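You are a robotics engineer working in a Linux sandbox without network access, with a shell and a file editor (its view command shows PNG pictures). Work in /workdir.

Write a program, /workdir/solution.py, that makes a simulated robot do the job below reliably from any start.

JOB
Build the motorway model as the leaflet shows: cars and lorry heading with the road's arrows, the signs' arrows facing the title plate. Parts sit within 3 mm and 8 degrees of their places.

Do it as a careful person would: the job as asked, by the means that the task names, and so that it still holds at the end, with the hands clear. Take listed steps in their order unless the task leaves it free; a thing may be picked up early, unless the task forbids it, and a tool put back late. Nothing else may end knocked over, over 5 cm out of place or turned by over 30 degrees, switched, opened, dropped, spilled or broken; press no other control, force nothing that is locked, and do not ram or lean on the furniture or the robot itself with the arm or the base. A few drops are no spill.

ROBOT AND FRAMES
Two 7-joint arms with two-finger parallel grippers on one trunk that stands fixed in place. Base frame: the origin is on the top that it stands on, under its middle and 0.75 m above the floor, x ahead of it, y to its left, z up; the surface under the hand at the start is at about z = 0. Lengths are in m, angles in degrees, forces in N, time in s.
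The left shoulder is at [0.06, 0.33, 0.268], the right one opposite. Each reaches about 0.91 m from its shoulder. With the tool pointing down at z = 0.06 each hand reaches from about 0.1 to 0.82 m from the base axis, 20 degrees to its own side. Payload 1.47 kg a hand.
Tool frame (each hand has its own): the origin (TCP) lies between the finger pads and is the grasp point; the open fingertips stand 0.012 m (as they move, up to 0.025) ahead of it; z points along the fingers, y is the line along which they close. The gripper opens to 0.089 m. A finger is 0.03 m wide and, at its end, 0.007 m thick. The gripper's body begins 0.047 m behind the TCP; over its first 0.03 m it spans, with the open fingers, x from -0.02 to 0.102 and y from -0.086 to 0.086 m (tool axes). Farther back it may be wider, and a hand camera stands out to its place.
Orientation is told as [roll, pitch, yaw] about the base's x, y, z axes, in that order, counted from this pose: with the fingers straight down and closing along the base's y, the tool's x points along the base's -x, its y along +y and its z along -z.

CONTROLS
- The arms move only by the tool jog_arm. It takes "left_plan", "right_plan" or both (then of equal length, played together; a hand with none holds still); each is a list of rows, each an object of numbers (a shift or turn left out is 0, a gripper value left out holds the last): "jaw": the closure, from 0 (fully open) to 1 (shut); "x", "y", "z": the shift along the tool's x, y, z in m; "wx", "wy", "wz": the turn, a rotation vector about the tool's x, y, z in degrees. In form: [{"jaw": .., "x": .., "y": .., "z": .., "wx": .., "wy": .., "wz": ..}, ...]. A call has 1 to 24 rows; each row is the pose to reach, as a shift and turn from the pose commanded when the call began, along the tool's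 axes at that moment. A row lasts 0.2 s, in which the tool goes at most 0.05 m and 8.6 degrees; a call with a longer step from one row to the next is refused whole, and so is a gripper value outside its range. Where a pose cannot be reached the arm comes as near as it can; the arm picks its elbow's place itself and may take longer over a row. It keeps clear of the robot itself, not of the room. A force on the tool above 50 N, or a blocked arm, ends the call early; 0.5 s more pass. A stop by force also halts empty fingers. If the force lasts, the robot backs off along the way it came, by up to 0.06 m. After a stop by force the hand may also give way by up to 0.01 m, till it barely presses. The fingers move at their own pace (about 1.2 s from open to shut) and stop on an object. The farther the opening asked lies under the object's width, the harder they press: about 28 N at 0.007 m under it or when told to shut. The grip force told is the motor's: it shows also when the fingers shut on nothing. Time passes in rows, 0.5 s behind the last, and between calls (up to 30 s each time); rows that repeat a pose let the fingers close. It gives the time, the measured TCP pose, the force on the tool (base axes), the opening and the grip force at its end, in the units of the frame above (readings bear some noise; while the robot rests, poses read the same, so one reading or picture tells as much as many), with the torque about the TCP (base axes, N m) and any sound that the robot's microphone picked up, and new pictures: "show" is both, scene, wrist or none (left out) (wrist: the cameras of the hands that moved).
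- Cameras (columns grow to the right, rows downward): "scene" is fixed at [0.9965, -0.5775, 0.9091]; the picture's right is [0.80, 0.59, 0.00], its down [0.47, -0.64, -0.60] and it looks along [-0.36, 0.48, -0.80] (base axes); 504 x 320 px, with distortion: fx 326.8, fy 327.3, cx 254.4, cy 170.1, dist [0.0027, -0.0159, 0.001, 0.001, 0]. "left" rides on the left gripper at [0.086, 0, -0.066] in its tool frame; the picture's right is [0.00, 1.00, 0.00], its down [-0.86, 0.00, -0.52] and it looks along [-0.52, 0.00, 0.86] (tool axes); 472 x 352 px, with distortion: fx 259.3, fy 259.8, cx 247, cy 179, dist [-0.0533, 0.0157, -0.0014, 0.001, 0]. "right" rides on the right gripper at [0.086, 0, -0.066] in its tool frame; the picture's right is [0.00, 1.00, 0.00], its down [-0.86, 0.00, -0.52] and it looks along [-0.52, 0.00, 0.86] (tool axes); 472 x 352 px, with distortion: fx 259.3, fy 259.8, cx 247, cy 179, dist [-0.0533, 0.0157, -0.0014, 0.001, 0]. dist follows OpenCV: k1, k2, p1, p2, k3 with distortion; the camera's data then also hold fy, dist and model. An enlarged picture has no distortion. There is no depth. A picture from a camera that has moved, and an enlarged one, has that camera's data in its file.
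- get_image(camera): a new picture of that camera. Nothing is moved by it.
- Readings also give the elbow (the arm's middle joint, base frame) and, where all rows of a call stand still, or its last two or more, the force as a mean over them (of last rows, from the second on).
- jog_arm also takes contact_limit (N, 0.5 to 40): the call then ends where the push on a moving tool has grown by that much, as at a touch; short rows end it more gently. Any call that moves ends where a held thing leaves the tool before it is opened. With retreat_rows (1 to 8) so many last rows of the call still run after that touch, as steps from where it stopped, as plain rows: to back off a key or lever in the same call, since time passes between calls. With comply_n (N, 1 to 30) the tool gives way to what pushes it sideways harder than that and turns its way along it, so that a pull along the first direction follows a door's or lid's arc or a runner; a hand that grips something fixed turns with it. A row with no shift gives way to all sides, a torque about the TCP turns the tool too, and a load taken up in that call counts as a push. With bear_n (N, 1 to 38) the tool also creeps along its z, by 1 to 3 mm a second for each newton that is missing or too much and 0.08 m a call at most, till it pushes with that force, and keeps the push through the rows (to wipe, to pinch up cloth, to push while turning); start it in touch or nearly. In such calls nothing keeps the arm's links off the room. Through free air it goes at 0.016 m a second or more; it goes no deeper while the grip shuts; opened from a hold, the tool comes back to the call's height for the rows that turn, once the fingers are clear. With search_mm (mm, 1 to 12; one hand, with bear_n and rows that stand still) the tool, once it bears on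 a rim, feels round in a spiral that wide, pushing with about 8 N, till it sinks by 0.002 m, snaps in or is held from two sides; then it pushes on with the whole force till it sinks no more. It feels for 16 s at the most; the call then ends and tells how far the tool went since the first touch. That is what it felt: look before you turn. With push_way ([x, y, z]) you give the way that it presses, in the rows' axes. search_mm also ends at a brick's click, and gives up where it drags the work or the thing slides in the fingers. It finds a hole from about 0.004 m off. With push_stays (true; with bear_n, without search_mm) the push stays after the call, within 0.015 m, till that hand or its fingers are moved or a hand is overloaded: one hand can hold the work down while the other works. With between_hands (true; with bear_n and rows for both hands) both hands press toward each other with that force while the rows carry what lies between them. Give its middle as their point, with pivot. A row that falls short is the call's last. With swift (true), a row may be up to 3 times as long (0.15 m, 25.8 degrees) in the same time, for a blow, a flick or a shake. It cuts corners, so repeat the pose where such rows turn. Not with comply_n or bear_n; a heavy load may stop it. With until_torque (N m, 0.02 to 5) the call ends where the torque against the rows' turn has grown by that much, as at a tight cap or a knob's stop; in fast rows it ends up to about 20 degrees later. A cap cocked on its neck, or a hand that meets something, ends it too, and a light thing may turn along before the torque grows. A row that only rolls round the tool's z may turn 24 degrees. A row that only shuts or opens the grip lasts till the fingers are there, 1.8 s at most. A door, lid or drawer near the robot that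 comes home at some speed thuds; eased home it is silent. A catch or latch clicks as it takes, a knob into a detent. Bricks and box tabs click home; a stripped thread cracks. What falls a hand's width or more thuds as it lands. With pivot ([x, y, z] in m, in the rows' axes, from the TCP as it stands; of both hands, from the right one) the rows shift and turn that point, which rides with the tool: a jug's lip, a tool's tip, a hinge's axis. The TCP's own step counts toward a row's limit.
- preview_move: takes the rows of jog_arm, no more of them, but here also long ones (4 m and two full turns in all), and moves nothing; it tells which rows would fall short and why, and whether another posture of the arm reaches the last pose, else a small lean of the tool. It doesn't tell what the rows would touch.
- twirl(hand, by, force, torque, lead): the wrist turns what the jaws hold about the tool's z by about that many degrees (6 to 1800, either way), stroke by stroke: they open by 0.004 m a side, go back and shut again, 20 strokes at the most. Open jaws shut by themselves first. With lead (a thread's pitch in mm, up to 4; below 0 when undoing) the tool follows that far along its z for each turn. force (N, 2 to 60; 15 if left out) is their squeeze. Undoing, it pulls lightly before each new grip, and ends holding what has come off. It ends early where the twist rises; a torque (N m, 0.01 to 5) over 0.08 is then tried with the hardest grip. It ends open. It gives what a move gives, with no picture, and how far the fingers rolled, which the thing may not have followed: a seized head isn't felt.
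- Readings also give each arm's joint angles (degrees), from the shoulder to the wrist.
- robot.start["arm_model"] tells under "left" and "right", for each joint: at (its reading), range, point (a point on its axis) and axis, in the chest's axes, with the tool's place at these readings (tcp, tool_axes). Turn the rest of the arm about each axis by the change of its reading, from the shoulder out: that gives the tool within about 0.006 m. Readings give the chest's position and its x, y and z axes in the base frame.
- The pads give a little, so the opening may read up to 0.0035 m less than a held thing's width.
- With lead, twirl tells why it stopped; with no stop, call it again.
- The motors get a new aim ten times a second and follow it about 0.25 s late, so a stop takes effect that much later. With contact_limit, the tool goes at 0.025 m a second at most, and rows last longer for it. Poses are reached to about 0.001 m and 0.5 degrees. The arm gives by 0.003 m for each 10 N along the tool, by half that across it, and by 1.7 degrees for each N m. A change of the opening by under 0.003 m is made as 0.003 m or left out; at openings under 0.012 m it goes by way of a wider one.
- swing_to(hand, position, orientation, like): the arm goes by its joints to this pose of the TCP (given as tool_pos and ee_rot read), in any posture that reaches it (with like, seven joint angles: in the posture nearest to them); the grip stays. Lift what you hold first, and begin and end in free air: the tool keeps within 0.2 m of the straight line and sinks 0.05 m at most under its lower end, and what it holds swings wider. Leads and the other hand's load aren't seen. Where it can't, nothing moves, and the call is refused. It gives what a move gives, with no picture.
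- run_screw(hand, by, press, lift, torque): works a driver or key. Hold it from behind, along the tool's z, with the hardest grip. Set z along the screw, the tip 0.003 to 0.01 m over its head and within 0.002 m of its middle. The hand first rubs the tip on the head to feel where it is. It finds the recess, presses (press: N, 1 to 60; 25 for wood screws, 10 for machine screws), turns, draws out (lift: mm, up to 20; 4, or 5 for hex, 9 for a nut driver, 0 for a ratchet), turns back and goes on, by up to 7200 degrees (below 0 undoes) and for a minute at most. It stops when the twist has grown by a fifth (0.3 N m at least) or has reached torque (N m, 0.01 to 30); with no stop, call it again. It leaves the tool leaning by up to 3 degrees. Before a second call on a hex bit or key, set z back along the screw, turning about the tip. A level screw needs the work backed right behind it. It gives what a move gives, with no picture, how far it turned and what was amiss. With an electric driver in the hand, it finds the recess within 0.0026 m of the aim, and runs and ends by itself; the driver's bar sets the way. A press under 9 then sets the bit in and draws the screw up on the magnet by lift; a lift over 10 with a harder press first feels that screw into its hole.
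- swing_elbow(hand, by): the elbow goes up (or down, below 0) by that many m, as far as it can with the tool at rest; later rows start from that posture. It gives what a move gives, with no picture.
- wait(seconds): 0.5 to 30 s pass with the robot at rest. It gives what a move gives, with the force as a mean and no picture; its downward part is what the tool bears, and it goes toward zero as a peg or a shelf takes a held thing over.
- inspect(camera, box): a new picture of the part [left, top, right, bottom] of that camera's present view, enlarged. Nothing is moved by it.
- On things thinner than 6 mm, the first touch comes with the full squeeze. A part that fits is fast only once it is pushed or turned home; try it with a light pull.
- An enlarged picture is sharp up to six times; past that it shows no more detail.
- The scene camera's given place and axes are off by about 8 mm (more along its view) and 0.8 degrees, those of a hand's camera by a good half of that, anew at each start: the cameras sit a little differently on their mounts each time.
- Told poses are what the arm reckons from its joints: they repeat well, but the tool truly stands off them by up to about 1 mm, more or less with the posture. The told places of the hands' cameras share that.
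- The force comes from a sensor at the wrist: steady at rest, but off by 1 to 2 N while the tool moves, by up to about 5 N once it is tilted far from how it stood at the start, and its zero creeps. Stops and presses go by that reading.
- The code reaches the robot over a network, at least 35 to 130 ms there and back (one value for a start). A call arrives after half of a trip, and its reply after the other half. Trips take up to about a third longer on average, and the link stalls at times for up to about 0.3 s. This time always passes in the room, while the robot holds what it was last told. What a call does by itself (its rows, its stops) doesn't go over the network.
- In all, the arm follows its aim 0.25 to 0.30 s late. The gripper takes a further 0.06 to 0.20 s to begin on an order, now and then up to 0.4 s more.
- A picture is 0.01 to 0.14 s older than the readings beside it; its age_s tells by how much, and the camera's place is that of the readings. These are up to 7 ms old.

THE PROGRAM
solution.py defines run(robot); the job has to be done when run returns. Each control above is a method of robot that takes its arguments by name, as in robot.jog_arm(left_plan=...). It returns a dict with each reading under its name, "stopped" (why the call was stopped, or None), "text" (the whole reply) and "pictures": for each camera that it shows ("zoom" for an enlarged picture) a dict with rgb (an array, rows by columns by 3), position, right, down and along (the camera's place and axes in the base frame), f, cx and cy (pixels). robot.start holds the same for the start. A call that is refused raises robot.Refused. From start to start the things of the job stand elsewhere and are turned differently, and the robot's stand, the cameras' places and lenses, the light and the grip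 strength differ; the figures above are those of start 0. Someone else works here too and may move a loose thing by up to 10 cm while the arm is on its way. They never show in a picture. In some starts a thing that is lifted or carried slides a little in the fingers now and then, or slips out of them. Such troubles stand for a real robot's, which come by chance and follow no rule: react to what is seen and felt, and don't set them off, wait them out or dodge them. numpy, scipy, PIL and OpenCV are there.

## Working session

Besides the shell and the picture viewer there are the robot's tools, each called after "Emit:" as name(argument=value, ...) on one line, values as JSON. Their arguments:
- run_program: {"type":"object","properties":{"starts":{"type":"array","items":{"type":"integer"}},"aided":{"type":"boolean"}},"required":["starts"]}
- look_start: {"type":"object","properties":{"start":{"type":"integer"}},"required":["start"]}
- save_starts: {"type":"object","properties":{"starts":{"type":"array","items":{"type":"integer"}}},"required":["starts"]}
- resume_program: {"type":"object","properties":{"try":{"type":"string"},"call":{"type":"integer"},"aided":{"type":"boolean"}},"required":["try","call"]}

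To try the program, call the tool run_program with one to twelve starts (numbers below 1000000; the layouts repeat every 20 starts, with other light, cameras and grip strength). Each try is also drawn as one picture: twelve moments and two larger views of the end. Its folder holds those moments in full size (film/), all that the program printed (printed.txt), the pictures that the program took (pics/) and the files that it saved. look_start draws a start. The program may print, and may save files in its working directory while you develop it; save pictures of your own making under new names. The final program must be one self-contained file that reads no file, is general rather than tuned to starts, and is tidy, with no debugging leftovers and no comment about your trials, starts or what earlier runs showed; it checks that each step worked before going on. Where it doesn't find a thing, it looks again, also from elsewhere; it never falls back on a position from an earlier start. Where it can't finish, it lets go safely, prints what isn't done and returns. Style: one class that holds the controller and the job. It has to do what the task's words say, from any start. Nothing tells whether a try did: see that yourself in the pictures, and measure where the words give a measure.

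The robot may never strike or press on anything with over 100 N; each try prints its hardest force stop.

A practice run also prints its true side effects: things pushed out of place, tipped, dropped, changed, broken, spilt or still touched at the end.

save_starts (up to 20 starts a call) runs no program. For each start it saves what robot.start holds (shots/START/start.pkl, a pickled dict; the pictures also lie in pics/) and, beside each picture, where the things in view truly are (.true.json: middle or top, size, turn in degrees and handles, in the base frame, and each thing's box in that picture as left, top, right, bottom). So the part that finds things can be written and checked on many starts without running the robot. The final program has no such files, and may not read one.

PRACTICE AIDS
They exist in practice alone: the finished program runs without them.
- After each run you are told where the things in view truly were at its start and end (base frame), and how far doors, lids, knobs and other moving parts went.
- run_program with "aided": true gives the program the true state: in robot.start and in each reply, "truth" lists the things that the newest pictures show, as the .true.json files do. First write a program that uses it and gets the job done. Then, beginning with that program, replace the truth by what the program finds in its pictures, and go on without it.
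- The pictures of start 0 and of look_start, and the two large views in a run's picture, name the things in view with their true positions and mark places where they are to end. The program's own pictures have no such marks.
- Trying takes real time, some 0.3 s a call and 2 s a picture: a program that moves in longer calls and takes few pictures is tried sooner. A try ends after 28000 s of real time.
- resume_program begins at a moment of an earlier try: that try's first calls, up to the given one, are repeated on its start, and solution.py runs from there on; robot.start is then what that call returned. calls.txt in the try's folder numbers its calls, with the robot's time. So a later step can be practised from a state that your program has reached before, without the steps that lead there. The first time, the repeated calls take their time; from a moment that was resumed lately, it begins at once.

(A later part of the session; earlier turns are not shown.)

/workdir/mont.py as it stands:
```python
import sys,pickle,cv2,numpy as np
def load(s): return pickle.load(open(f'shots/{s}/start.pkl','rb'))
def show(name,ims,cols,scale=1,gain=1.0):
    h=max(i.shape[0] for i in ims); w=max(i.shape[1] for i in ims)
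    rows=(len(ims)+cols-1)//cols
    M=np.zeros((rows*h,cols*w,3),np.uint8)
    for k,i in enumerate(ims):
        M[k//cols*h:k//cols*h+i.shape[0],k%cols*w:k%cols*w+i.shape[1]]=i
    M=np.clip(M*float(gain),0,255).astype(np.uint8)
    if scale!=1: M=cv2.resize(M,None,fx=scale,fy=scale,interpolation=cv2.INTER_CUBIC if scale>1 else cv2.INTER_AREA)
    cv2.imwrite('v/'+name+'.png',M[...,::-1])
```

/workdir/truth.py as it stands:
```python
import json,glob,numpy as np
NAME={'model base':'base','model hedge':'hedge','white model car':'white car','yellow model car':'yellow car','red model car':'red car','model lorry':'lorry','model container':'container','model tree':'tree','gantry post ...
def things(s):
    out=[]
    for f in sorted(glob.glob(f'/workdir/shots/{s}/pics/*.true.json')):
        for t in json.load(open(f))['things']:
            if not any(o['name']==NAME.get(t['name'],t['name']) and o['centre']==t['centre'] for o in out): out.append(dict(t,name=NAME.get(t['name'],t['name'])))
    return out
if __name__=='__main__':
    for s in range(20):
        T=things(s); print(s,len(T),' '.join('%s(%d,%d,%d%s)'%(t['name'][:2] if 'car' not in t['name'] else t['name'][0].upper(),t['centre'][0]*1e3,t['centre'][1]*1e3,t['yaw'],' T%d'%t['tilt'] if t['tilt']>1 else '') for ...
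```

```bash
cd /workdir && ls -la && wc -l src/*.py tail.py fake.py
```

```text
total 232
drwxr-xr-x  8 agent agent  4096 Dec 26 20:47 .
drwxr-xr-x 22 root  root   4096 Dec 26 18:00 ..
-rw-r--r--  1 agent agent  3940 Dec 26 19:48 basefit0.pkl
-rw-r--r--  1 agent agent  5223 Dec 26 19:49 basefit1.pkl
-rw-r--r--  1 agent agent 11449 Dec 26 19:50 basefit2.pkl
-rw-r--r--  1 agent agent   631 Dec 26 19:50 cal.pkl
-rw-r--r--  1 agent agent 43155 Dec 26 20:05 colstat.pkl
-rw-r--r--  1 agent agent  2291 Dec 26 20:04 colstat.py
-rw-r--r--  1 agent agent  3168 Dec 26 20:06 dev.py
-rw-r--r--  1 agent agent   704 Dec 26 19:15 ex1.py
-rw-r--r--  1 agent agent  3955 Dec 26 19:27 ex2.py
-rw-r--r--  1 agent agent  5092 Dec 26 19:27 exlib.py
-rw-r--r--  1 agent agent  8094 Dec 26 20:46 f4.txt
-rw-r--r--  1 agent agent 14348 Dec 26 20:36 fake.py
-rw-r--r--  1 agent agent  1538 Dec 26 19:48 fitbase.py
-rw-r--r--  1 agent agent  2933 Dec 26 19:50 fitbase2.py
-rw-r--r--  1 agent agent  5240 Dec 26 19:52 fitparts.py
-rw-r--r--  1 agent agent  2047 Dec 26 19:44 geo.py
-rw-r--r--  1 agent agent   605 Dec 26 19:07 mont.py
-rw-r--r--  1 agent agent  4990 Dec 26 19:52 parts.pkl
drwxr-xr-x  2 agent agent  4096 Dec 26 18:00 pics
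drwxr-xr-x  7 agent agent  4096 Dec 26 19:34 runs
drwxr-xr-x 22 agent agent  4096 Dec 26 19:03 shots
-rw-r--r--  1 agent agent  9047 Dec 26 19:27 solution.py
drwxr-xr-x  2 agent agent  4096 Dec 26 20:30 src
drwxr-xr-x  3 agent agent  4096 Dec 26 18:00 start0
-rw-r--r--  1 agent agent   671 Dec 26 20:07 t2.py
-rw-r--r--  1 agent agent   323 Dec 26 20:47 t3.py
-rw-r--r--  1 agent agent  1340 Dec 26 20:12 t_big.py
-rw-r--r--  1 agent agent   584 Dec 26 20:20 t_ik.py
-rw-r--r--  1 agent agent   910 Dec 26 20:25 t_mark.py
-rw-r--r--  1 agent agent  2354 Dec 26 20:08 t_search.py
-rw-r--r--  1 agent agent  2468 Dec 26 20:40 tail.py
-rw-r--r--  1 agent agent   917 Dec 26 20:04 truth.py
drwxr-xr-x  2 agent agent  4096 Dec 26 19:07 v
   239 src/a_geom.py
   154 src/b_shapes.py
   158 src/c_vision.py
   221 src/d_search.py
   217 src/e_arms.py
   798 src/f_builder.py
    42 tail.py
   205 fake.py
  2034 total
```

```bash
cd /workdir && cat src/a_geom.py src/b_shapes.py
```

```text
"""Builds the motorway model of the leaflet with two arms.

Every part has a model of convex solids. Parts are found by matching these models to the
pictures of the hand cameras; grips and paths are chosen by testing a model of the gripper
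against them. Lengths are in metres, except in the tables of shapes, which are in millimetres.
"""
from functools import lru_cache
from itertools import product
from types import SimpleNamespace as Record

import cv2
import numpy as np
from scipy.spatial import ConvexHull, cKDTree
from scipy.spatial.transform import Rotation

MM = 1e-3
HANDS = ("left", "right")
RIDGE = 2  # marks a thin line, which is matched by its middle
HIDDEN = 3  # marks a patch of colour whose border is not matched
UP = np.array([0.0, 0.0, 1.0])


# ---------------------------------------------------------------- poses (4 x 4 matrices)

def unit(v):
    return v / np.maximum(np.linalg.norm(v, axis=-1, keepdims=True), 1e-12)


def frame(place=(0, 0, 0), axes=np.eye(3)):
    place, axes = np.asarray(place, float), np.asarray(axes, float)
    pose = np.zeros(np.broadcast_shapes(place.shape[:-1], axes.shape[:-2]) + (4, 4))
    pose[..., :3, :3], pose[..., :3, 3], pose[..., 3, 3] = axes, place, 1
    return pose


def shift(x=0.0, y=0.0, z=0.0):
    return frame((x, y, z))


def turn(axis, degrees):
    """Poses turned about x, y or z by one angle or many."""
    vector = np.multiply.outer(np.radians(degrees), np.eye(3)["xyz".index(axis)])
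    return frame(axes=Rotation.from_rotvec(vector).as_matrix())


def inverse(pose):
    axes = np.swapaxes(pose[..., :3, :3], -1, -2)
    return frame(-(axes @ pose[..., :3, 3:])[..., 0], axes)


def carry(pose, points):
    return points @ np.swapaxes(pose[..., :3, :3], -1, -2) + pose[..., None, :3, 3]


def nudged(pose, step):
    """The pose shifted and turned along its own axes by (x, y, z, rotation vector)."""
    return pose @ frame(step[..., :3], Rotation.from_rotvec(step[..., 3:]).as_matrix())


def offset(start, end):
    """The step that nudges one pose into another."""
    between = inverse(start) @ end
    turned = Rotation.from_matrix(between[..., :3, :3]).as_rotvec()
    return np.concatenate([between[..., :3, 3], turned], -1)


def adjoint(pose):
    """Maps a step along the axes of a pose to the same step along its parent's axes."""
    axes = pose[:3, :3]
    return np.block([[axes, np.cross(pose[:3, 3], axes.T).T], [np.zeros((3, 3)), axes]])


def doubt(millimetres, degrees):
    """The covariance of a pose with these spreads along and about the axes."""
    return np.diag(np.r_[np.ones(3) * millimetres * MM, np.radians(np.ones(3) * degrees)] ** 2)


def trust(millimetres, degrees, pose):
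    """Weights of a guessed pose with these spreads along and about its parent's axes."""
    turned = adjoint(frame(axes=pose[:3, :3]))
    return turned.T @ np.linalg.inv(doubt(millimetres, degrees)) @ turned


def apart(start, end):
    """The distance and the angle (degrees) between poses."""
    step = offset(start, end)
    return np.linalg.norm(step[..., :3], axis=-1), np.degrees(np.linalg.norm(step[..., 3:], axis=-1))


def heading(pose):
    return np.degrees(np.arctan2(pose[..., 1, 0], pose[..., 0, 0]))


def grid(centre, reach, step):
    """Level points a step apart that reach so far along x and y from the centre."""
    x, y = (np.arange(-(r // step), r // step + 1) * step for r in np.ones(2) * reach)
    return np.stack(np.meshgrid(x, y, 0), -1).reshape(-1, 3) + centre


# ---------------------------------------------------------------- shapes (millimetres)

def solid(colour, corners, rounding=0.0):
    """The hull of the corners, swollen by the rounding."""
    return Record(colour=colour, corners=np.array(corners, float) * MM, rounding=rounding * MM)


def block(colour, x, y, z, rounding=0.0):
    """A box; each extent is a range or a width about zero."""
    spans = [(-s / 2, s / 2) if np.isscalar(s) else s for s in (x, y, z)]
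    return solid(colour, list(product(*[(a + rounding, b - rounding) for a, b in spans])), rounding)


def lathe(colour, profile, sides=16, at=(0, 0)):
    angles = np.arange(sides) * 2 * np.pi / sides
    return solid(colour, [(at[0] + r * np.cos(a), at[1] + r * np.sin(a), z)
                          for r, z in profile for a in angles])


def rod(colour, start, end, radius):
    across = np.linalg.svd(np.subtract(end, start)[None])[2][1:] * 0.01
    return solid(colour, [np.add(p, s * a) for p in (start, end) for a in across for s in (1, -1)],
                 radius)


def peg(colour, x, y, z, width, length, height, chamfer=1.4, taper=2.5):
    levels = [(0, 0), (0, height - taper), (chamfer, height)]
    return solid(colour, [(x + i * (width / 2 - c), y + j * (length / 2 - c), z + h)
                          for c, h in levels for i in (1, -1) for j in (1, -1)])


def patch(colour, normal, level, corners, brighter=0):
    """A flat mark on the face with that normal ("+x", "-z", ...); it may be known to be
    brighter (1) or darker (-1) than what lies round it."""
    axis = "xyz".index(normal[1])
    return Record(colour=colour, brighter=brighter, normal=np.eye(3)[axis] * int(normal[0] + "1"),
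                  corners=np.insert(np.array(corners, float), axis, level, 1) * MM)


def oblong(u, v, width, height):
    return [(u + i * width / 2, v + j * height / 2) for i, j in ((-1, -1), (1, -1), (1, 1), (-1, 1))]


def disc(u, v, radius):
    return [(u + radius * np.cos(a), v + radius * np.sin(a)) for a in np.arange(10) * np.pi / 5]


def inside(planes, points, margin=0.0):
    return (points @ planes[:, :3].T + planes[:, 3]).max(-1) < margin


def hull_edges(body, hull):
    """The edges of a solid with the normals of the two faces that meet there."""
    for face, others in enumerate(hull.neighbors):
        for corner, other in enumerate(others):
            one, two = hull.equations[[face, other], :3]
            if face < other and one @ two < 0.9999:
                start, end = body.corners[np.delete(hull.simplices[face], corner)]
                sharp = one @ two < 0.85 and body.rounding < 1.1 * MM
                yield start, end, one, two, unit(one + two), body.rounding, sharp, 0


def patch_edges(mark):
    following = np.roll(mark.corners, -1, 0)
    sense = 1 if np.cross(mark.corners, following).sum(0) @ mark.normal >= 0 else -1
    for start, end in zip(mark.corners, following[:1] if len(following) == 2 else following):
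        out = sense * unit(np.cross(end - start, mark.normal))
        yield start, end, mark.normal, mark.normal, out, 0.0, True, mark.brighter


def skin(body, hull, spacing):
    """Evenly spread points on a solid, with their normals."""
    corners = body.corners[hull.simplices]
    sides = corners[:, 1:] - corners[:, :1]
    area = np.linalg.norm(np.cross(sides[:, 0], sides[:, 1]), axis=1) / 2
    weight = area + body.rounding * np.linalg.norm(sides, axis=2).max(1) / 2
    index = np.arange(max(int(weight.sum() / spacing ** 2), 4)) + 0.5
    face = np.searchsorted(np.cumsum(weight) / weight.sum(), index / len(index))
    mix = index[:, None] * [0.754878, 0.569840] % 1
    mix = np.where(mix.sum(1, keepdims=True) > 1, 1 - mix, mix)
    normals = hull.equations[face, :3]
    return corners[face, 0] + (mix[..., None] * sides[face]).sum(1) + body.rounding * normals, normals


def build(solids, marks=(), spacing=1.5, grain=2.5):
    """Samples the edges of a shape at that spacing and its faces at that grain."""
    hulls = [ConvexHull(body.corners) for body in solids]
    planes = [np.unique(hull.equations.round(7), axis=0) - [0, 0, 0, body.rounding]
              for body, hull in zip(solids, hulls)]
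    edges = [(k, *edge) for k, pair in enumerate(zip(solids, hulls)) for edge in hull_edges(*pair)]
    edges += [(-1, *edge) for mark in marks if mark.brighter != HIDDEN for edge in patch_edges(mark)]
    owner, start, end, one, two, out, rounding, sharp, brighter = map(np.array, zip(*edges))
    counts = np.round(np.linalg.norm(end - start, axis=1) / (spacing * MM) + 0.1).astype(int)
    edge = np.repeat(np.arange(len(edges)), counts)
    part_way = np.concatenate([(np.arange(n) + 0.5) / max(n, 1) for n in counts])[:, None]
    points, normals, colours = [], [], []
    for k, (body, hull) in enumerate(zip(solids, hulls)):
        spots, facing = skin(body, hull, grain * MM)
        bare = np.ones(len(spots), bool)
        for other in planes[:k] + planes[k + 1:]:
            bare &= ~inside(other, spots + 0.2 * MM * facing)
        paint = np.full(len(spots), body.colour, dtype="U8")
        for mark in (m for m in marks if len(m.corners) > 2):
            flat = np.abs(mark.normal) < 0.5
            border = (mark.corners[:, flat] / MM).astype(np.float32)
            near = (facing @ mark.normal > 0.9) & (np.abs((spots - mark.corners[0]) @ mark.normal) < MM)
            for i in np.flatnonzero(near):
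                if cv2.pointPolygonTest(border, tuple(spots[i, flat] / MM), False) > 0:
                    paint[i] = mark.colour
        points.append(spots[bare]), normals.append(facing[bare]), colours.append(paint[bare])
    corners = np.concatenate([body.corners + body.rounding * way for body in solids
                              for way in np.r_[np.eye(3), -np.eye(3)]])
    samples = start[edge] + part_way * (end - start)[edge]
    cloud = np.concatenate([samples + (rounding[:, None] * out)[edge], *points])
    return Record(
        planes=planes, corners=corners[ConvexHull(corners).vertices],
        box=np.array([[corners.min(0), corners.max(0)]]), size=np.ptp(corners, axis=0),
        middle=(corners.min(0) + corners.max(0)) / 2,
        cloud=cloud[np.unique(np.floor(cloud / (4 * MM)), axis=0, return_index=True)[1]],
        skin=np.concatenate(points), normals=np.concatenate(normals), paint=np.concatenate(colours),
        points=samples, along=unit(end - start)[edge], one=one[edge], two=two[edge], out=out[edge],
        rounding=rounding[edge], sharp=sharp[edge], brighter=brighter[edge], owner=owner[edge])


def middle_of(shape, pose):
    return carry(pose, shape.middle[None])[..., 0, :]


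def resting(shape, turned):
    """The turned shape on the plane z = 0, its middle over the origin."""
    x, y, _ = middle_of(shape, turned)
    return shift(-x, -y, -carry(turned, shape.corners)[:, 2].min()) @ turned


def box_gap(points, boxes):
    """The distance of points from the nearest of some boxes, each given by two corners."""
    points, nearest = np.moveaxis(points, -1, 0).astype(np.float32, order="C"), np.inf
    for low, high in boxes.astype(np.float32):
        nearest = np.minimum(nearest, sum((p - p.clip(a, b)) ** 2 for p, a, b in zip(points, low, high)))
    return np.sqrt(nearest)


# ---------------------------------------------------------------- the kit

# The leaflet's steps: each part's name, its place on the base (mm) and its turn there.
STEPS = [
    [("hedge", 0, y, 0, 0) for y in (96, 0, -96)],
    [("white car", -68, 35, 0, 180), ("yellow car", -68, -50, 0, 180), ("red car", 34, -45, 0, 0)],
    [("lorry", 68, 30, 0, 0)],
    [("container", 68, 16, 12, 0)],
    [("tree", x, y, 0, 0) for x, y in ((-110, -8), (-110, -98), (110, -70))],
    [("post", x, 100, 0, 0) for x in (110, -110)],
    [("beam", 0, 100, 64, 0)],
    [("blue sign", -66, 100, 82, 0), ("green sign", 0, 100, 82, 0), ("orange sign", 66, 100, 82, 0)],
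    [("lamp", 0, y, 0, 0) for y in (48, -48)],
]
SIDES = ((1, "+x"), (-1, "-x"))


def car(colour):
    cabin = [(s * 7.7, y, z) for s in (1, -1)
             for y, z in ((9.65, 10.8), (-20.3, 10.8), (3.2, 16), (-18.25, 16))]
    return build([block(colour, 18, 44, (0, 10.8), 1.4), solid("dark", cabin),
                  block(colour, 16.3, (-18.25, 3.2), (16, 17), 0.3)],
                 [patch("dark", side, s * 9.1, disc(y, 3.75, 3.75), -1)
                  for s, side in SIDES for y in (13.5, -13.5)])


def lorry():
    windows = [patch("dark", side, s * 12.3, oblong(38.6, 26.9, 9.5, 8), -1) for s, side in SIDES]
    return build([block("dark", 24, 92, (0, 12)), block("red", 24.2, (23, 46), (12, 36), 2.5),
                  peg("dark", 0, -14, 12, 6, 16, 8)],
                 windows + [patch("dark", "+y", 46.2, oblong(0, 27.3, 21, 9), -1)])


def tree():
    crown = [(17.2 * np.cos(a), 39.8 + 17 * np.sin(a)) for a in np.radians(np.arange(-75, 76, 30))]
    return build([lathe("brown", [(9.6, 0), (9.6, 8.8), (3.6, 14)]),
                  rod("brown", (0, 0, 12), (0, 0, 28), 3), lathe("green", crown, 12)])


def post():
    return build([block("grey", 22, 22, (0, 13), 1), block("grey", 12, 12, (11, 64), 1),
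                  peg("grey", 0, 0, 64, 6, 6, 11, 1.2, 2)])


def beam():
    nodes = np.linspace(-119, 119, 17)
    braces = [patch("grey", side, s * 7.8, [(nodes[k], 2 + 15 * (k % 2)),
                                            (nodes[k + 1], 17 - 15 * (k % 2))], RIDGE)
              for s, side in ((1, "+y"), (-1, "-y")) for k in range(16)]
    holes = [patch("dark", side, z, oblong(x, 0, 6.7, 6.7), -1)
             for side, z in (("+z", 18), ("-z", 0)) for x in (110, -110)]
    return build([block("grey", 238, 16.4, (0, 18))]
                 + [peg("grey", x, 0, 18, 14, 6, 8) for x in (-66, 0, 66)], braces + holes, 2, 3)


def sign(colour):
    return build([block("grey", 28, 15, (0, 12), 0.4), block(colour, 50, 3, (12, 42.3), 0.4)])


def lamp():
    arms = [rod("grey", (0, 0, 76), (x, 0, 88), 1.25) for x in (20, -20)]
    heads = [block("grey", x, 4.1, (87.5, 90), 0.8) for x in ((19.4, 29), (-29, -19.4))]
    return build([block("grey", 15, 15, (0, 14.7), 0.4), rod("grey", (0, 0, 13), (0, 0, 77), 1.8)]
                 + arms + heads, grain=2)


def base_pegs():
    return [lathe("grey", [(3, 0), (3, 5), (1.6, 8)], 12, (x, y)) if name == "tree" else
            peg("grey", x, y, 0, *((7, 7) if name in ("post", "lamp") else (6, 16)), 8)
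            for step in STEPS for name, x, y, z, _ in step if z == 0]


def model_base(pegs):
    """The origin is the middle of its top; the title plate is on the side towards -y."""
    arrow = [(-2, -13.1), (2, -13.1), (2, 1.8), (6.8, 1.8), (0, 15.6), (-6.8, 1.8), (-2, 1.8)]
    marks = [patch("road", "+z", 0, oblong(x, 0, 77, 260), HIDDEN) for x in (49.5, -49.5)]
    for s in (1, -1):
        marks += [patch("white", "+z", 0, [(s * x, -128), (s * x, 128)], RIDGE) for x in (14, 86)]
        marks += [patch("white", "+z", 0, [(s * 50, y - 7), (s * 50, y + 7)], RIDGE)
                  for y in range(121, -120, -34)]
        marks += [patch("white", "+z", 0, [(s * x + u, y + s * v) for u, v in arrow], 1)
                  for x, y in ((32, 100), (32, -100), (68, 105), (68, -105))]
    return build([block("grass", 260, 260, (-16, 0))] + pegs, marks, 2, 8)


def work_mat():
    return build([block("mat", 320, 880, (-6, 0))], (), 8, 20)


def leaflet():
    """The origin is the middle of the board's lower edge; y runs up its face."""
    lines = [[(x, 7), (x, 272)] for x in (-203, -102, 0, 102, 203)]
    lines += [[(-203, y), (203, y)] for y in (7, 95, 184, 272)]
    return build([block("white", 420, (0, 302), (-4, 0))],
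                 [patch("dark", "+z", 0, line, -RIDGE) for line in lines]
                 + [patch("road", "+z", 0, oblong(152.5, 45, 69, 70), -1)], 6, 15)


def kind(shape, folds, lying, holds, alike=(), mark=None, tips=None, peg_height=8):
    """A kind of part.

    folds: how many ways round it fits its place (12 for a round one).
    lying: the turns by which it may lie, besides standing.
    holds: for each pair of faces to grip, the axis across them, their distance, their extents
        along the other two axes, and a cost.
    alike: turns that leave its outline much the same.
    mark: a face, its level and a line across what tells the turns apart: a socket or an arrow.
    tips: the axis about which it falls upright by itself when it is let go leaning."""
    about = frame(shape.middle)
    leans = [turn(tips, angle) for angle in (25, -25)] if tips else []
    return Record(
        shape=shape, folds=folds, turns=turn("z", np.arange(folds) * 360 / folds), holds=holds,
        rests=[resting(shape, turn(*way)) for way in [("z", 0), *lying]],
        sweeps=[360 // folds * (folds < 12)] + [360] * len(lying),
        leans=[resting(shape, lean) for lean in leans],
        alike=[about @ turn(*way) @ inverse(about) for way in [("z", 0), *alike]],
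        mark=mark and patch("dark", *mark), peg_height=peg_height * MM, grips=None)


def kit():
    sides = [("y", 90), ("y", -90), ("y", 180)]
    socket = ("-z", 0, [(0, -21), (0, 21)])
    kinds = {
        "hedge": kind(build([block("green", 16, 56, (0, 16), 2)]), 2, sides[::2],
                      [("x", 16, (-20, 20), (2, 14), 0), ("y", 56, (-6, 6), (2, 14), 1)],
                      sides, socket, "y"),
        "lorry": kind(lorry(), 1, sides[:2] + [("x", 160)],
                      [("x", 24, (-20, 30), (0, 12), 0), ("x", 24, (25, 44), (12, 34), 0),
                       ("z", 36, (-10, 10), (25, 44), 1)], tips="y"),
        "container": kind(build([block("blue", 23.1, 61, (0, 25.9))]), 2, sides[::2] + [("x", 90)],
                          [("x", 23, (-20, 20), (0, 26), 0), ("y", 61, (-11, 11), (0, 26), 0.5)],
                          sides, socket, "y"),
        "tree": kind(tree(), 12, [("y", 78)], [("x", 34, (-4, 4), (36, 44), 0)]),
        "post": kind(post(), 4, [("y", 96)],
                     [("x", 12, (-5, 5), (16, 62), 0), ("z", 75, (-2, 2), (-2, 2), 2)]),
        "beam": kind(beam(), 2, [("x", 90)],
                     [("y", 16, (-45, 45), (0, 18), 0), ("z", 18, (12, 54), (-7, 7), 2)],
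                     tips="x", peg_height=11),
        "lamp": kind(lamp(), 2, [("x", 93)],
                     [("y", 3.6, (-1, 1), (48, 86), 0), ("x", 3.6, (-1, 1), (20, 70), 1),
                      ("x", 15, (-7, 7), (0, 14), 1)]),
    }
    for colour in ("white", "yellow", "red"):
        kinds[colour + " car"] = kind(
            car(colour), 1, sides, [("x", 18, (-18, 18), (1.4, 9.4), 0), ("y", 44, (-7, 7), (1.4, 9.4), 1)],
            [("z", 180), ("y", 180), ("x", 180)], tips="y")
    for name, colour in (("blue", "blue"), ("green", "teal"), ("orange", "orange")):
        kinds[name + " sign"] = kind(
            sign(colour), 1, [("x", 101)],
            [("y", 3, (-20, 20), (15, 42), 0), ("x", 50, (-1, 1), (13, 42), 1.5)],
            [("z", 180)], ("-y", -1.5, [(-20, 28), (20, 28)]))
    return kinds
```

```bash
cd /workdir && cat src/c_vision.py src/d_search.py
```

```text
# ---------------------------------------------------------------- pictures

DARK = 25.0  # added to the brightness that contrasts are measured against


def project(view, points):
    """Pixels and depths of points given in the camera's axes."""
    depth = np.maximum(points[..., 2], 1e-3)
    return points[..., :2] / depth[..., None] * view.f + view.centre, depth


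def in_picture(view, pixels, border=2):
    rows, columns = view.image.shape[:2]
    return ((pixels[..., 0] > border) & (pixels[..., 0] < columns - 1 - border)
            & (pixels[..., 1] > border) & (pixels[..., 1] < rows - 1 - border))


def hidden(planes, points, eye, margin):
    """Whether a solid, swollen by the margin, stands between the points and the eye."""
    near = points @ planes[:, :3].T + planes[:, 3] - margin
    far = planes[:, :3] @ eye + planes[:, 3] - margin
    crossing = near / np.where(np.abs(near - far) < 1e-12, 1e-12, near - far)
    enters = np.where(near > 0, np.where(far > 0, 2, crossing), 0).max(1)
    return enters < np.where((near <= 0) & (far > 0), crossing, 1).min(1)


def unblocked(points, eye, blockers):
    """Which points no blocker, a shape with its pose in the points' axes, hides."""
    clear = np.ones(len(points), bool)
    for shape, pose in blockers:
        back = inverse(pose)
        spots, source = carry(back, points), carry(back, eye[None])[0]
        miss = np.linalg.norm(np.cross(shape.middle - source, unit(spots - source)), axis=1)
        near = np.flatnonzero(miss < np.linalg.norm(shape.size) / 2 + 2 * MM)
        for planes in shape.planes if len(near) else ():
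            clear[near[hidden(planes, spots[near], source, 0.8 * MM)]] = False
    return clear


def facing_edges(shape, eye, index=slice(None)):
    """For one eye or many: which edge samples show, where they lie and which way is across them."""
    sight = unit(eye[..., None, :] - shape.points[index])
    one, two = (shape.one[index] * sight).sum(-1), (shape.two[index] * sight).sum(-1)
    rim = (one > 0) != (two > 0)
    across = unit(np.cross(shape.along[index], sight))
    across *= np.where((across * shape.out[index]).sum(-1) < 0, -1, 1)[..., None]
    bulge = np.where(rim[..., None], across, shape.out[index])
    shown = rim | shape.sharp[index] & (np.minimum(one, two) > 0.15)
    return shown, shape.points[index] + shape.rounding[index, None] * bulge, across


def visible(shape, pose, view, points, shown, owner=-1):
    """Which of the shown points lie in the view, hidden by no solid but their owner."""
    seen = inverse(view.pose) @ pose
    eye = inverse(seen)[:3, 3]
    pixels, depth = project(view, carry(seen, points))
    keep = shown & in_picture(view, pixels, 3) & (depth > 0.02)
    for k, planes in enumerate(shape.planes):
        rest = keep & (owner != k)
        keep[rest] = ~hidden(planes, points[rest], eye, -0.25 * MM)
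    blockers = [(other, inverse(pose) @ place) for other, place in view.blockers]
    keep[keep] = unblocked(points[keep], eye, blockers)
    return keep, pixels[keep], depth[keep]


def outline(shape, pose, view):
    """The edge samples that the view shows, with pixels, normals and how a step moves them."""
    seen = inverse(view.pose) @ pose
    shown, points, across = facing_edges(shape, inverse(seen)[:3, 3])
    keep, pixels, depth = visible(shape, pose, view, points, shown, shape.owner)
    across, points = across[keep], points[keep]
    tilt = (across @ seen[:3, :3].T)[:, :2]
    gain = view.f / depth / np.linalg.norm(tilt, axis=1)
    return Record(index=np.flatnonzero(keep), pixels=pixels, normals=unit(tilt), gain=gain,
                  slope=np.c_[across, np.cross(points, across)] * gain[:, None])


def contrast(view, line, brighter, reach):
    """How sharply the picture changes across each edge sample, pixel by pixel along its normal."""
    steps = np.arange(-reach - 3, reach + 4)
    along = line.normals[:, ::-1] * [-1, 1]
    profile = 0
    for aside in (-1.5, 0, 1.5):
        spots = (line.pixels + aside * along)[:, None] + steps[:, None] * line.normals[:, None]
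        profile = profile + cv2.remap(view.image, spots.astype(np.float32), None, cv2.INTER_LINEAR,
                                      borderMode=cv2.BORDER_REPLICATE)
    light = profile[..., 0]
    change = (profile[:, 2:-4] - profile[:, 4:-2]) / 2
    ridge = (light[:, 2:-4] + light[:, 3:-3] + light[:, 4:-2]) / 6 - (light[:, :-6] + light[:, 6:]) / 4
    kind = brighter[:, None]
    strength = np.where(kind == 0, np.linalg.norm(change, axis=2),
                        np.sign(kind) * np.where(np.abs(kind) == RIDGE, ridge, change[..., 0]))
    return np.maximum(strength, 0) / (light.mean(1, keepdims=True) + 3 * DARK)


def match(view, line, brighter, spread):
    """Each sample's distance to the likeliest edge within about the spread (pixels), and that
    edge's worth from 0 to 1."""
    reach = int(2.5 * spread) + 2
    strength = contrast(view, line, brighter, reach)
    before, here, after = strength[:, :-2], strength[:, 1:-1], strength[:, 2:]
    peak = (here >= before) & (here > after)
    place = np.arange(1 - reach, reach) + np.clip(
        0.5 * (after - before) / np.maximum(2 * here - before - after, 1e-6), -0.5, 0.5)
    worth = peak * here ** 2 / (here ** 2 + view.faint ** 2)
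    rank = worth * (here + 1e-6) ** 0.3 * np.exp(-0.5 * (place / spread) ** 2)
    best = np.arange(len(rank)), rank.argmax(1)
    return place[best], worth[best]


def fit(shape, pose, views, guess, weights, spreads=(3, 2, 1, 0.5, 0.3)):
    """Moves a pose till the shape's edges lie on those in the views.

    The guess holds the pose with its weights; the spreads (mm) tell how far off the edges are
    sought in each round."""
    result = Record(pose=pose, weights=np.zeros((6, 6)), support=0.0, count=0)
    for spread in spreads:
        slopes, gaps, worths, scales = [], [], [], []
        for view in views:
            line = outline(shape, result.pose, view)
            if len(line.index):
                scale = max(spread * MM * np.median(line.gain), 0.9)
                gap, worth = match(view, line, shape.brighter[line.index], scale)
                slopes.append(line.slope), gaps.append(gap), worths.append(worth)
                scales.append(np.full(len(gap), scale))
        if not slopes:
            break
        slope, gap, worth, scale = map(np.concatenate, (slopes, gaps, worths, scales))
        pull, step = offset(result.pose, guess), np.zeros(6)
        for narrowing in (1.0, 0.8, 0.6, 0.6):
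            weight = worth / (1 + ((gap - slope @ step) / (narrowing * scale)) ** 2) ** 2 / scale ** 2
            result.weights = slope.T @ (slope * weight[:, None]) / 2
            step = np.linalg.solve(result.weights + weights, slope.T @ (weight * gap) / 2 + weights @ pull)
        result.pose, result.count = nudged(result.pose, step), len(gap)
        result.support = np.mean(worth * np.exp(-0.5 * ((gap - slope @ step) / scale) ** 2))
    return result


def camera_pose(picture):
    axes = np.array([picture["right"], picture["down"], picture["along"]]).T
    return frame(picture["position"], Rotation.from_matrix(axes).as_matrix())


def develop(picture):
    """A view without distortion, as brightness and two colour differences."""
    rgb, f, centre = picture["rgb"], picture["f"], np.array([picture["cx"], picture["cy"]])
    if "dist" in picture:
        lens = np.array([[f, 0, centre[0]], [0, picture["fy"], centre[1]], [0, 0, 1]])
        ideal = np.array([[f, 0, centre[0]], [0, f, centre[1]], [0, 0, 1]])
        rgb = cv2.undistort(rgb, lens, np.array(picture["dist"], float), None, ideal)
    smooth = cv2.GaussianBlur(rgb.astype(np.float32), (0, 0), 0.7)
    image = smooth @ np.float32([[0.3, 1, 0.5], [0.5, -1, 0.5], [0.2, 0, -1]])
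    change = np.linalg.norm(image[:, 2:] - image[:, :-2], axis=2) / 2
    grain = np.median(change / (image[:, 1:-1, 0] + DARK))
    return Record(rgb=smooth, image=image, f=f, centre=centre, faint=max(2 * grain, 0.008), maps={},
                  told=camera_pose(picture), pose=camera_pose(picture), blockers=[], clear=None)


# ---------------------------------------------------------------- searching

# Each paint looks like some mix of two colours, give or take a spread in hue.
PAINTS = {
    "grey": ((105, 119, 127), (125, 126, 122), 0.08), "white": ((125, 141, 149), (150, 151, 146), 0.08),
    "dark": ((33, 38, 45), (42, 42, 42), 0.12), "road": ((50, 58, 66), (70, 73, 74), 0.08),
    "grass": ((42, 75, 36), (68, 85, 62), 0.1), "green": ((40, 85, 36), (58, 80, 52), 0.11),
    "red": ((150, 32, 30), (95, 55, 55), 0.14), "yellow": ((170, 140, 25), (135, 120, 60), 0.12),
    "blue": ((22, 55, 140), (60, 100, 140), 0.14), "teal": ((8, 85, 58), (45, 90, 78), 0.13),
    "orange": ((165, 88, 15), (150, 105, 50), 0.13), "brown": ((52, 44, 38), (46, 44, 42), 0.09),
    "mat": ((76, 71, 60), (160, 122, 80), 0.06),
}
BINS = 8  # directions of edges


def hue(rgb):
    logs = np.log(np.asarray(rgb, np.float32) + 8)
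    return logs[..., ::2] - logs[..., 1:2]


def swell(image, radius):
    size = 2 * int(radius) + 1
    return cv2.dilate(image, cv2.getStructuringElement(cv2.MORPH_ELLIPSE, (size, size)))


def paint_map(view, paint):
    """How well each pixel agrees with a paint, from 0 to 1."""
    if paint not in view.maps:
        first, second, spread = PAINTS[paint]
        away, way = hue(view.rgb) - hue(first), hue(second) - hue(first)
        away -= np.clip(away @ way / (way @ way), 0, 1)[..., None] * way
        misfit = (away ** 2).sum(-1) / spread ** 2
        lighter = np.log((view.rgb.sum(-1) + 24) / (sum(first) + 24))
        misfit += (np.maximum(lighter - 0.7, 0) / 0.5) ** 2 * (paint in ("dark", "brown"))
        misfit += (np.maximum(-lighter - 0.8, 0) / 0.3) ** 2
        view.maps[paint] = np.exp(-misfit / 2).astype(np.float32)
    return view.maps[paint]


def edge_maps(view, radius):
    """For each direction, how clear an edge runs that way within the radius of each pixel."""
    if radius not in view.maps:
        dx, dy = (cv2.Sobel(view.image, -1, *order, ksize=1) / 2 for order in ((1, 0), (0, 1)))
        double = (dx * dx - dy * dy).sum(-1) + 2j * (dx * dy).sum(-1)
        strength = np.sqrt(np.abs(double)) / (view.image[..., 0] + DARK)
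        angle = np.angle(double) / 2
        grid = np.stack(np.meshgrid(*map(np.arange, strength.shape[::-1])), -1).astype(np.float32)
        normal = np.stack([np.cos(angle), np.sin(angle)], -1).astype(np.float32)
        worth = strength ** 2 / (strength ** 2 + (2 * view.faint) ** 2)
        for side in (1, -1):
            worth *= strength >= cv2.remap(strength, grid + side * normal, None, cv2.INTER_LINEAR)
        maps = np.array([swell((worth * np.maximum(np.cos(2 * (angle - k * np.pi / BINS)), 0) ** 2)
                               .astype(np.float32), radius) for k in range(BINS)])
        maps = np.array([cv2.GaussianBlur(m, (0, 0), 0.4 * radius) for m in maps])
        maps -= 0.5 * cv2.GaussianBlur(maps.mean(0), (0, 0), 3.0 * radius)
        view.maps[radius] = maps.astype(np.float16)
    return view.maps[radius]


def direction_bins(normals):
    return np.round(np.arctan2(normals[..., 1], normals[..., 0]) * BINS / np.pi).astype(int) % BINS


def sample(image, pixels):
    rows, columns = image.shape[-2:]
    return image[..., np.clip(pixels[..., 1] + 0.5, 0, rows - 1).astype(int),
                 np.clip(pixels[..., 0] + 0.5, 0, columns - 1).astype(int)]


def sees(view, points, border=6):
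    """Which points near the table the view shows past what blocks it."""
    if view.clear is None:
        rows, columns = view.image.shape[:2]
        pixels = np.stack(np.meshgrid(np.arange(0, columns, 4), np.arange(0, rows, 4)), -1)
        rays = np.insert((pixels - view.centre) / view.f, 2, 1, -1) @ view.pose[:3, :3].T
        eye = view.pose[:3, 3]
        ground = eye + rays * (eye[2] - 0.025) / np.maximum(-rays[..., 2:], 0.1)
        view.clear = unblocked(ground.reshape(-1, 3), eye, view.blockers).reshape(pixels.shape[:2])
    pixels, depth = project(view, carry(inverse(view.pose), points))
    return in_picture(view, pixels, border) & sample(view.clear, pixels / 4), pixels, depth


def appraise(shape, pose, views):
    """How well the edges and colours in the views bear out a pose, and how much of it they show."""
    edges, colours, share = [], [], 0.0
    for view in views:
        line = outline(shape, pose, view)
        sight = unit((inverse(pose) @ view.pose)[:3, 3] - shape.skin)
        front = (shape.normals * sight).sum(1) > 0.25
        keep, pixels, _ = visible(shape, pose, view, shape.skin, front)
        if len(line.index) and keep.any():
            radius = int(np.clip(0.7 * MM * np.median(line.gain), 1, 3))
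            found = sample(edge_maps(view, radius), line.pixels)
            edges.append(found[direction_bins(line.normals), np.arange(len(line.index))])
            colours += [sample(paint_map(view, paint), pixels[shape.paint[keep] == paint])
                        for paint in np.unique(shape.paint[keep])]
            share += keep.sum() / front.sum()
    if not edges:
        return Record(edges=0.0, colours=0.0, share=0.0, score=0.0)
    edges, colours = np.concatenate(edges).mean(dtype=float), np.concatenate(colours).mean(dtype=float)
    return Record(edges=edges, colours=colours, share=share, score=max(edges, 0) * np.sqrt(colours))


def match_tile(shape, poses, spots, view, step):
    """Scores the poses, moved to each of some spots that lie close together, in one view."""
    seen = inverse(view.pose) @ frame(spots.mean(0)) @ poses
    eyes = inverse(seen)[:, :3, 3]
    known, pixels, depth = sees(view, np.r_[spots, spots.mean(0)[None]] + middle_of(shape, poses[0]))
    radius = max(int(round(0.7 * step * view.f / depth[-1])), 1)
    rows, columns = view.image.shape[:2]

    def mean(maps, layers, points, shown):
        shown[:, 0] = True
        pose, index = np.nonzero(shown)
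        at = np.round(project(view, carry(seen, points))[0][pose, index]).astype(np.int32)
        moved = np.round(pixels[:-1] - pixels[-1]).astype(np.int32)
        u, v = (at[:, 0] + moved[:, :1]).clip(0, columns - 1), (at[:, 1] + moved[:, 1:]).clip(0, rows - 1)
        values = maps.take((layers[pose, index].astype(np.int32) * rows + v) * columns + u)
        counts = shown.sum(1)
        return np.add.reduceat(values, np.cumsum(counts) - counts, 1, np.float32) / counts

    shown, points, across = facing_edges(shape, eyes, slice(None, None, len(shape.points) // 200 + 1))
    edges = mean(edge_maps(view, radius), direction_bins(across @ seen[:, :3, :3].swapaxes(1, 2)),
                 points, shown)
    some = slice(None, None, len(shape.skin) // 80 + 1)
    paints, layers = np.unique(shape.paint[some], return_inverse=True)
    shown = (shape.normals[some] * unit(eyes[:, None] - shape.skin[some])).sum(-1) > 0.25
    colours = mean(np.array([paint_map(view, paint) for paint in paints]),
                   np.broadcast_to(layers, shown.shape), shape.skin[some], shown)
    return known[:-1, None] * np.maximum(edges, 0) * np.sqrt(colours), known[:-1]


def sift(shape, rest, spots, views, step):
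    """The spots where the views show the shape's main colour, and edges near by."""
    paints, counts = np.unique(shape.paint, return_counts=True)
    votes, looks = np.zeros(len(spots)), np.zeros(len(spots))
    for view in views:
        known, pixels, depth = sees(view, spots + middle_of(shape, rest))
        if known.any():
            scale = view.f / np.median(depth[known])
            painted = swell(paint_map(view, paints[counts.argmax()]), 1.3 * step * scale + 1)
            width = 2 * int((0.5 * np.median(shape.size) + step) * scale) + 1
            lively = cv2.dilate(edge_maps(view, 1).astype(np.float32).max(0), np.ones((width, width)))
            votes += known * sample((painted > 0.4) & (lively > 0.45), pixels)
            looks += known
    return spots[votes > 0.6 * looks]


def propose(shape, rest, sweep, spots, views, step):
    """Likely poses with their scores: the shape at rest on one of the spots, which are a step
    apart, and turned by up to the sweep (degrees)."""
    radius = np.linalg.norm(carry(rest, shape.corners)[:, :2], axis=1).max()
    count = int(np.ceil(np.radians(sweep) * radius / (1.5 * step))) + 1
    poses = turn("z", np.arange(count) * sweep / count) @ rest
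    tiles = np.unique(np.floor(spots[:, :2] / (9 * step)), axis=0, return_inverse=True)[1].ravel()
    known, _, depths = map(np.array, zip(*[sees(view, spots + middle_of(shape, rest)) for view in views]))
    detail = known * np.array([[view.f] for view in views]) / depths
    found = []
    for tile in (tiles == k for k in np.unique(tiles)):
        results = [match_tile(shape, poses, spots[tile], views[k], step)
                   for k in np.argsort(-detail[:, tile].sum(1))[:2] if known[k, tile].any()]
        if results:
            scores = sum(r[0] for r in results) / (sum(r[1] for r in results)[:, None] + 0.3)
            spot, pose = np.unravel_index(scores.argmax(), scores.shape)
            found.append((scores.max(), frame(spots[tile][spot]) @ poses[pose]))
    return found


def best_fit(shape, guesses, views, millimetres, degrees, spreads, parent=np.eye(4)):
    """The best of the fits from some guesses, with its score. The guesses may be off by so much
    along and about the parent's axes; the first is preferred a little."""
    results = []
    for guess in guesses:
        weights = trust(millimetres, degrees, inverse(parent) @ guess)
        found = fit(shape, guess, views, guess, weights, spreads)
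        verdict = appraise(shape, found.pose, views)
        found.score, found.share = verdict.score, verdict.share
        results.append(found)
    return max(results, key=lambda found: found.score + 0.02 * (found is results[0]))


def seek(thing, sweep, spots, views, step):
    """The best fit of a large thing that rests on one of the spots, in views that may be some
    millimetres off."""
    proposals = sorted(propose(thing.shape, thing.rest, sweep, spots, views, step), key=lambda p: -p[0])
    guesses = [pose for _, pose in proposals[:8]] or [frame(spots.mean(0)) @ thing.rest]
    return best_fit(thing.shape, guesses, views, (15, 15, 8), (0.7, 0.7, 5),
                    step / MM * np.array([1.2, 0.9, 0.6, 0.4, 0.3]))


def levelled(thing, pose):
    """The nearest pose in which a thing rests as it should."""
    upright = pose @ inverse(thing.rest)
    return shift(*upright[:2, 3]) @ turn("z", heading(upright)) @ thing.rest


def overlap(one, pose, other, other_pose):
    """The share of one shape's skin that lies in or on another shape."""
    points = carry(inverse(other_pose) @ pose, one.skin[::3])
    return np.any([inside(planes, points, 1.5 * MM) for planes in other.planes], axis=0).mean()


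def mark_contrast(kind, pose, views):
    """How unevenly bright the line of a kind's mark is; None where no view shows it well."""
    start, end = kind.mark.corners
    across = np.cross(unit(end - start), kind.mark.normal) * MM
    points = np.concatenate([np.linspace(start, end, 45) + k * across for k in (-1.5, 0, 1.5)])
    best, contrast = 0.6, None
    for view in views:
        sight = (inverse(pose) @ view.pose)[:3, 3] - points.mean(0)
        facing = unit(sight) @ kind.mark.normal
        detail = facing * view.f * MM / np.linalg.norm(sight)
        keep, pixels, _ = visible(kind.shape, pose, view, points, np.ones(len(points), bool))
        if facing > 0.4 and detail > best and keep.all():
            light = sample(view.image[..., 0], pixels).reshape(3, -1).mean(0)
            light = np.convolve(light, np.array([1, 2, 3, 3, 2, 1]) / 12, "valid")
            uneven = light - np.linspace(light[:3].mean(), light[-3:].mean(), len(light))
            best, contrast = detail, np.ptp(uneven) / (light.mean() + DARK)
    return contrast
```

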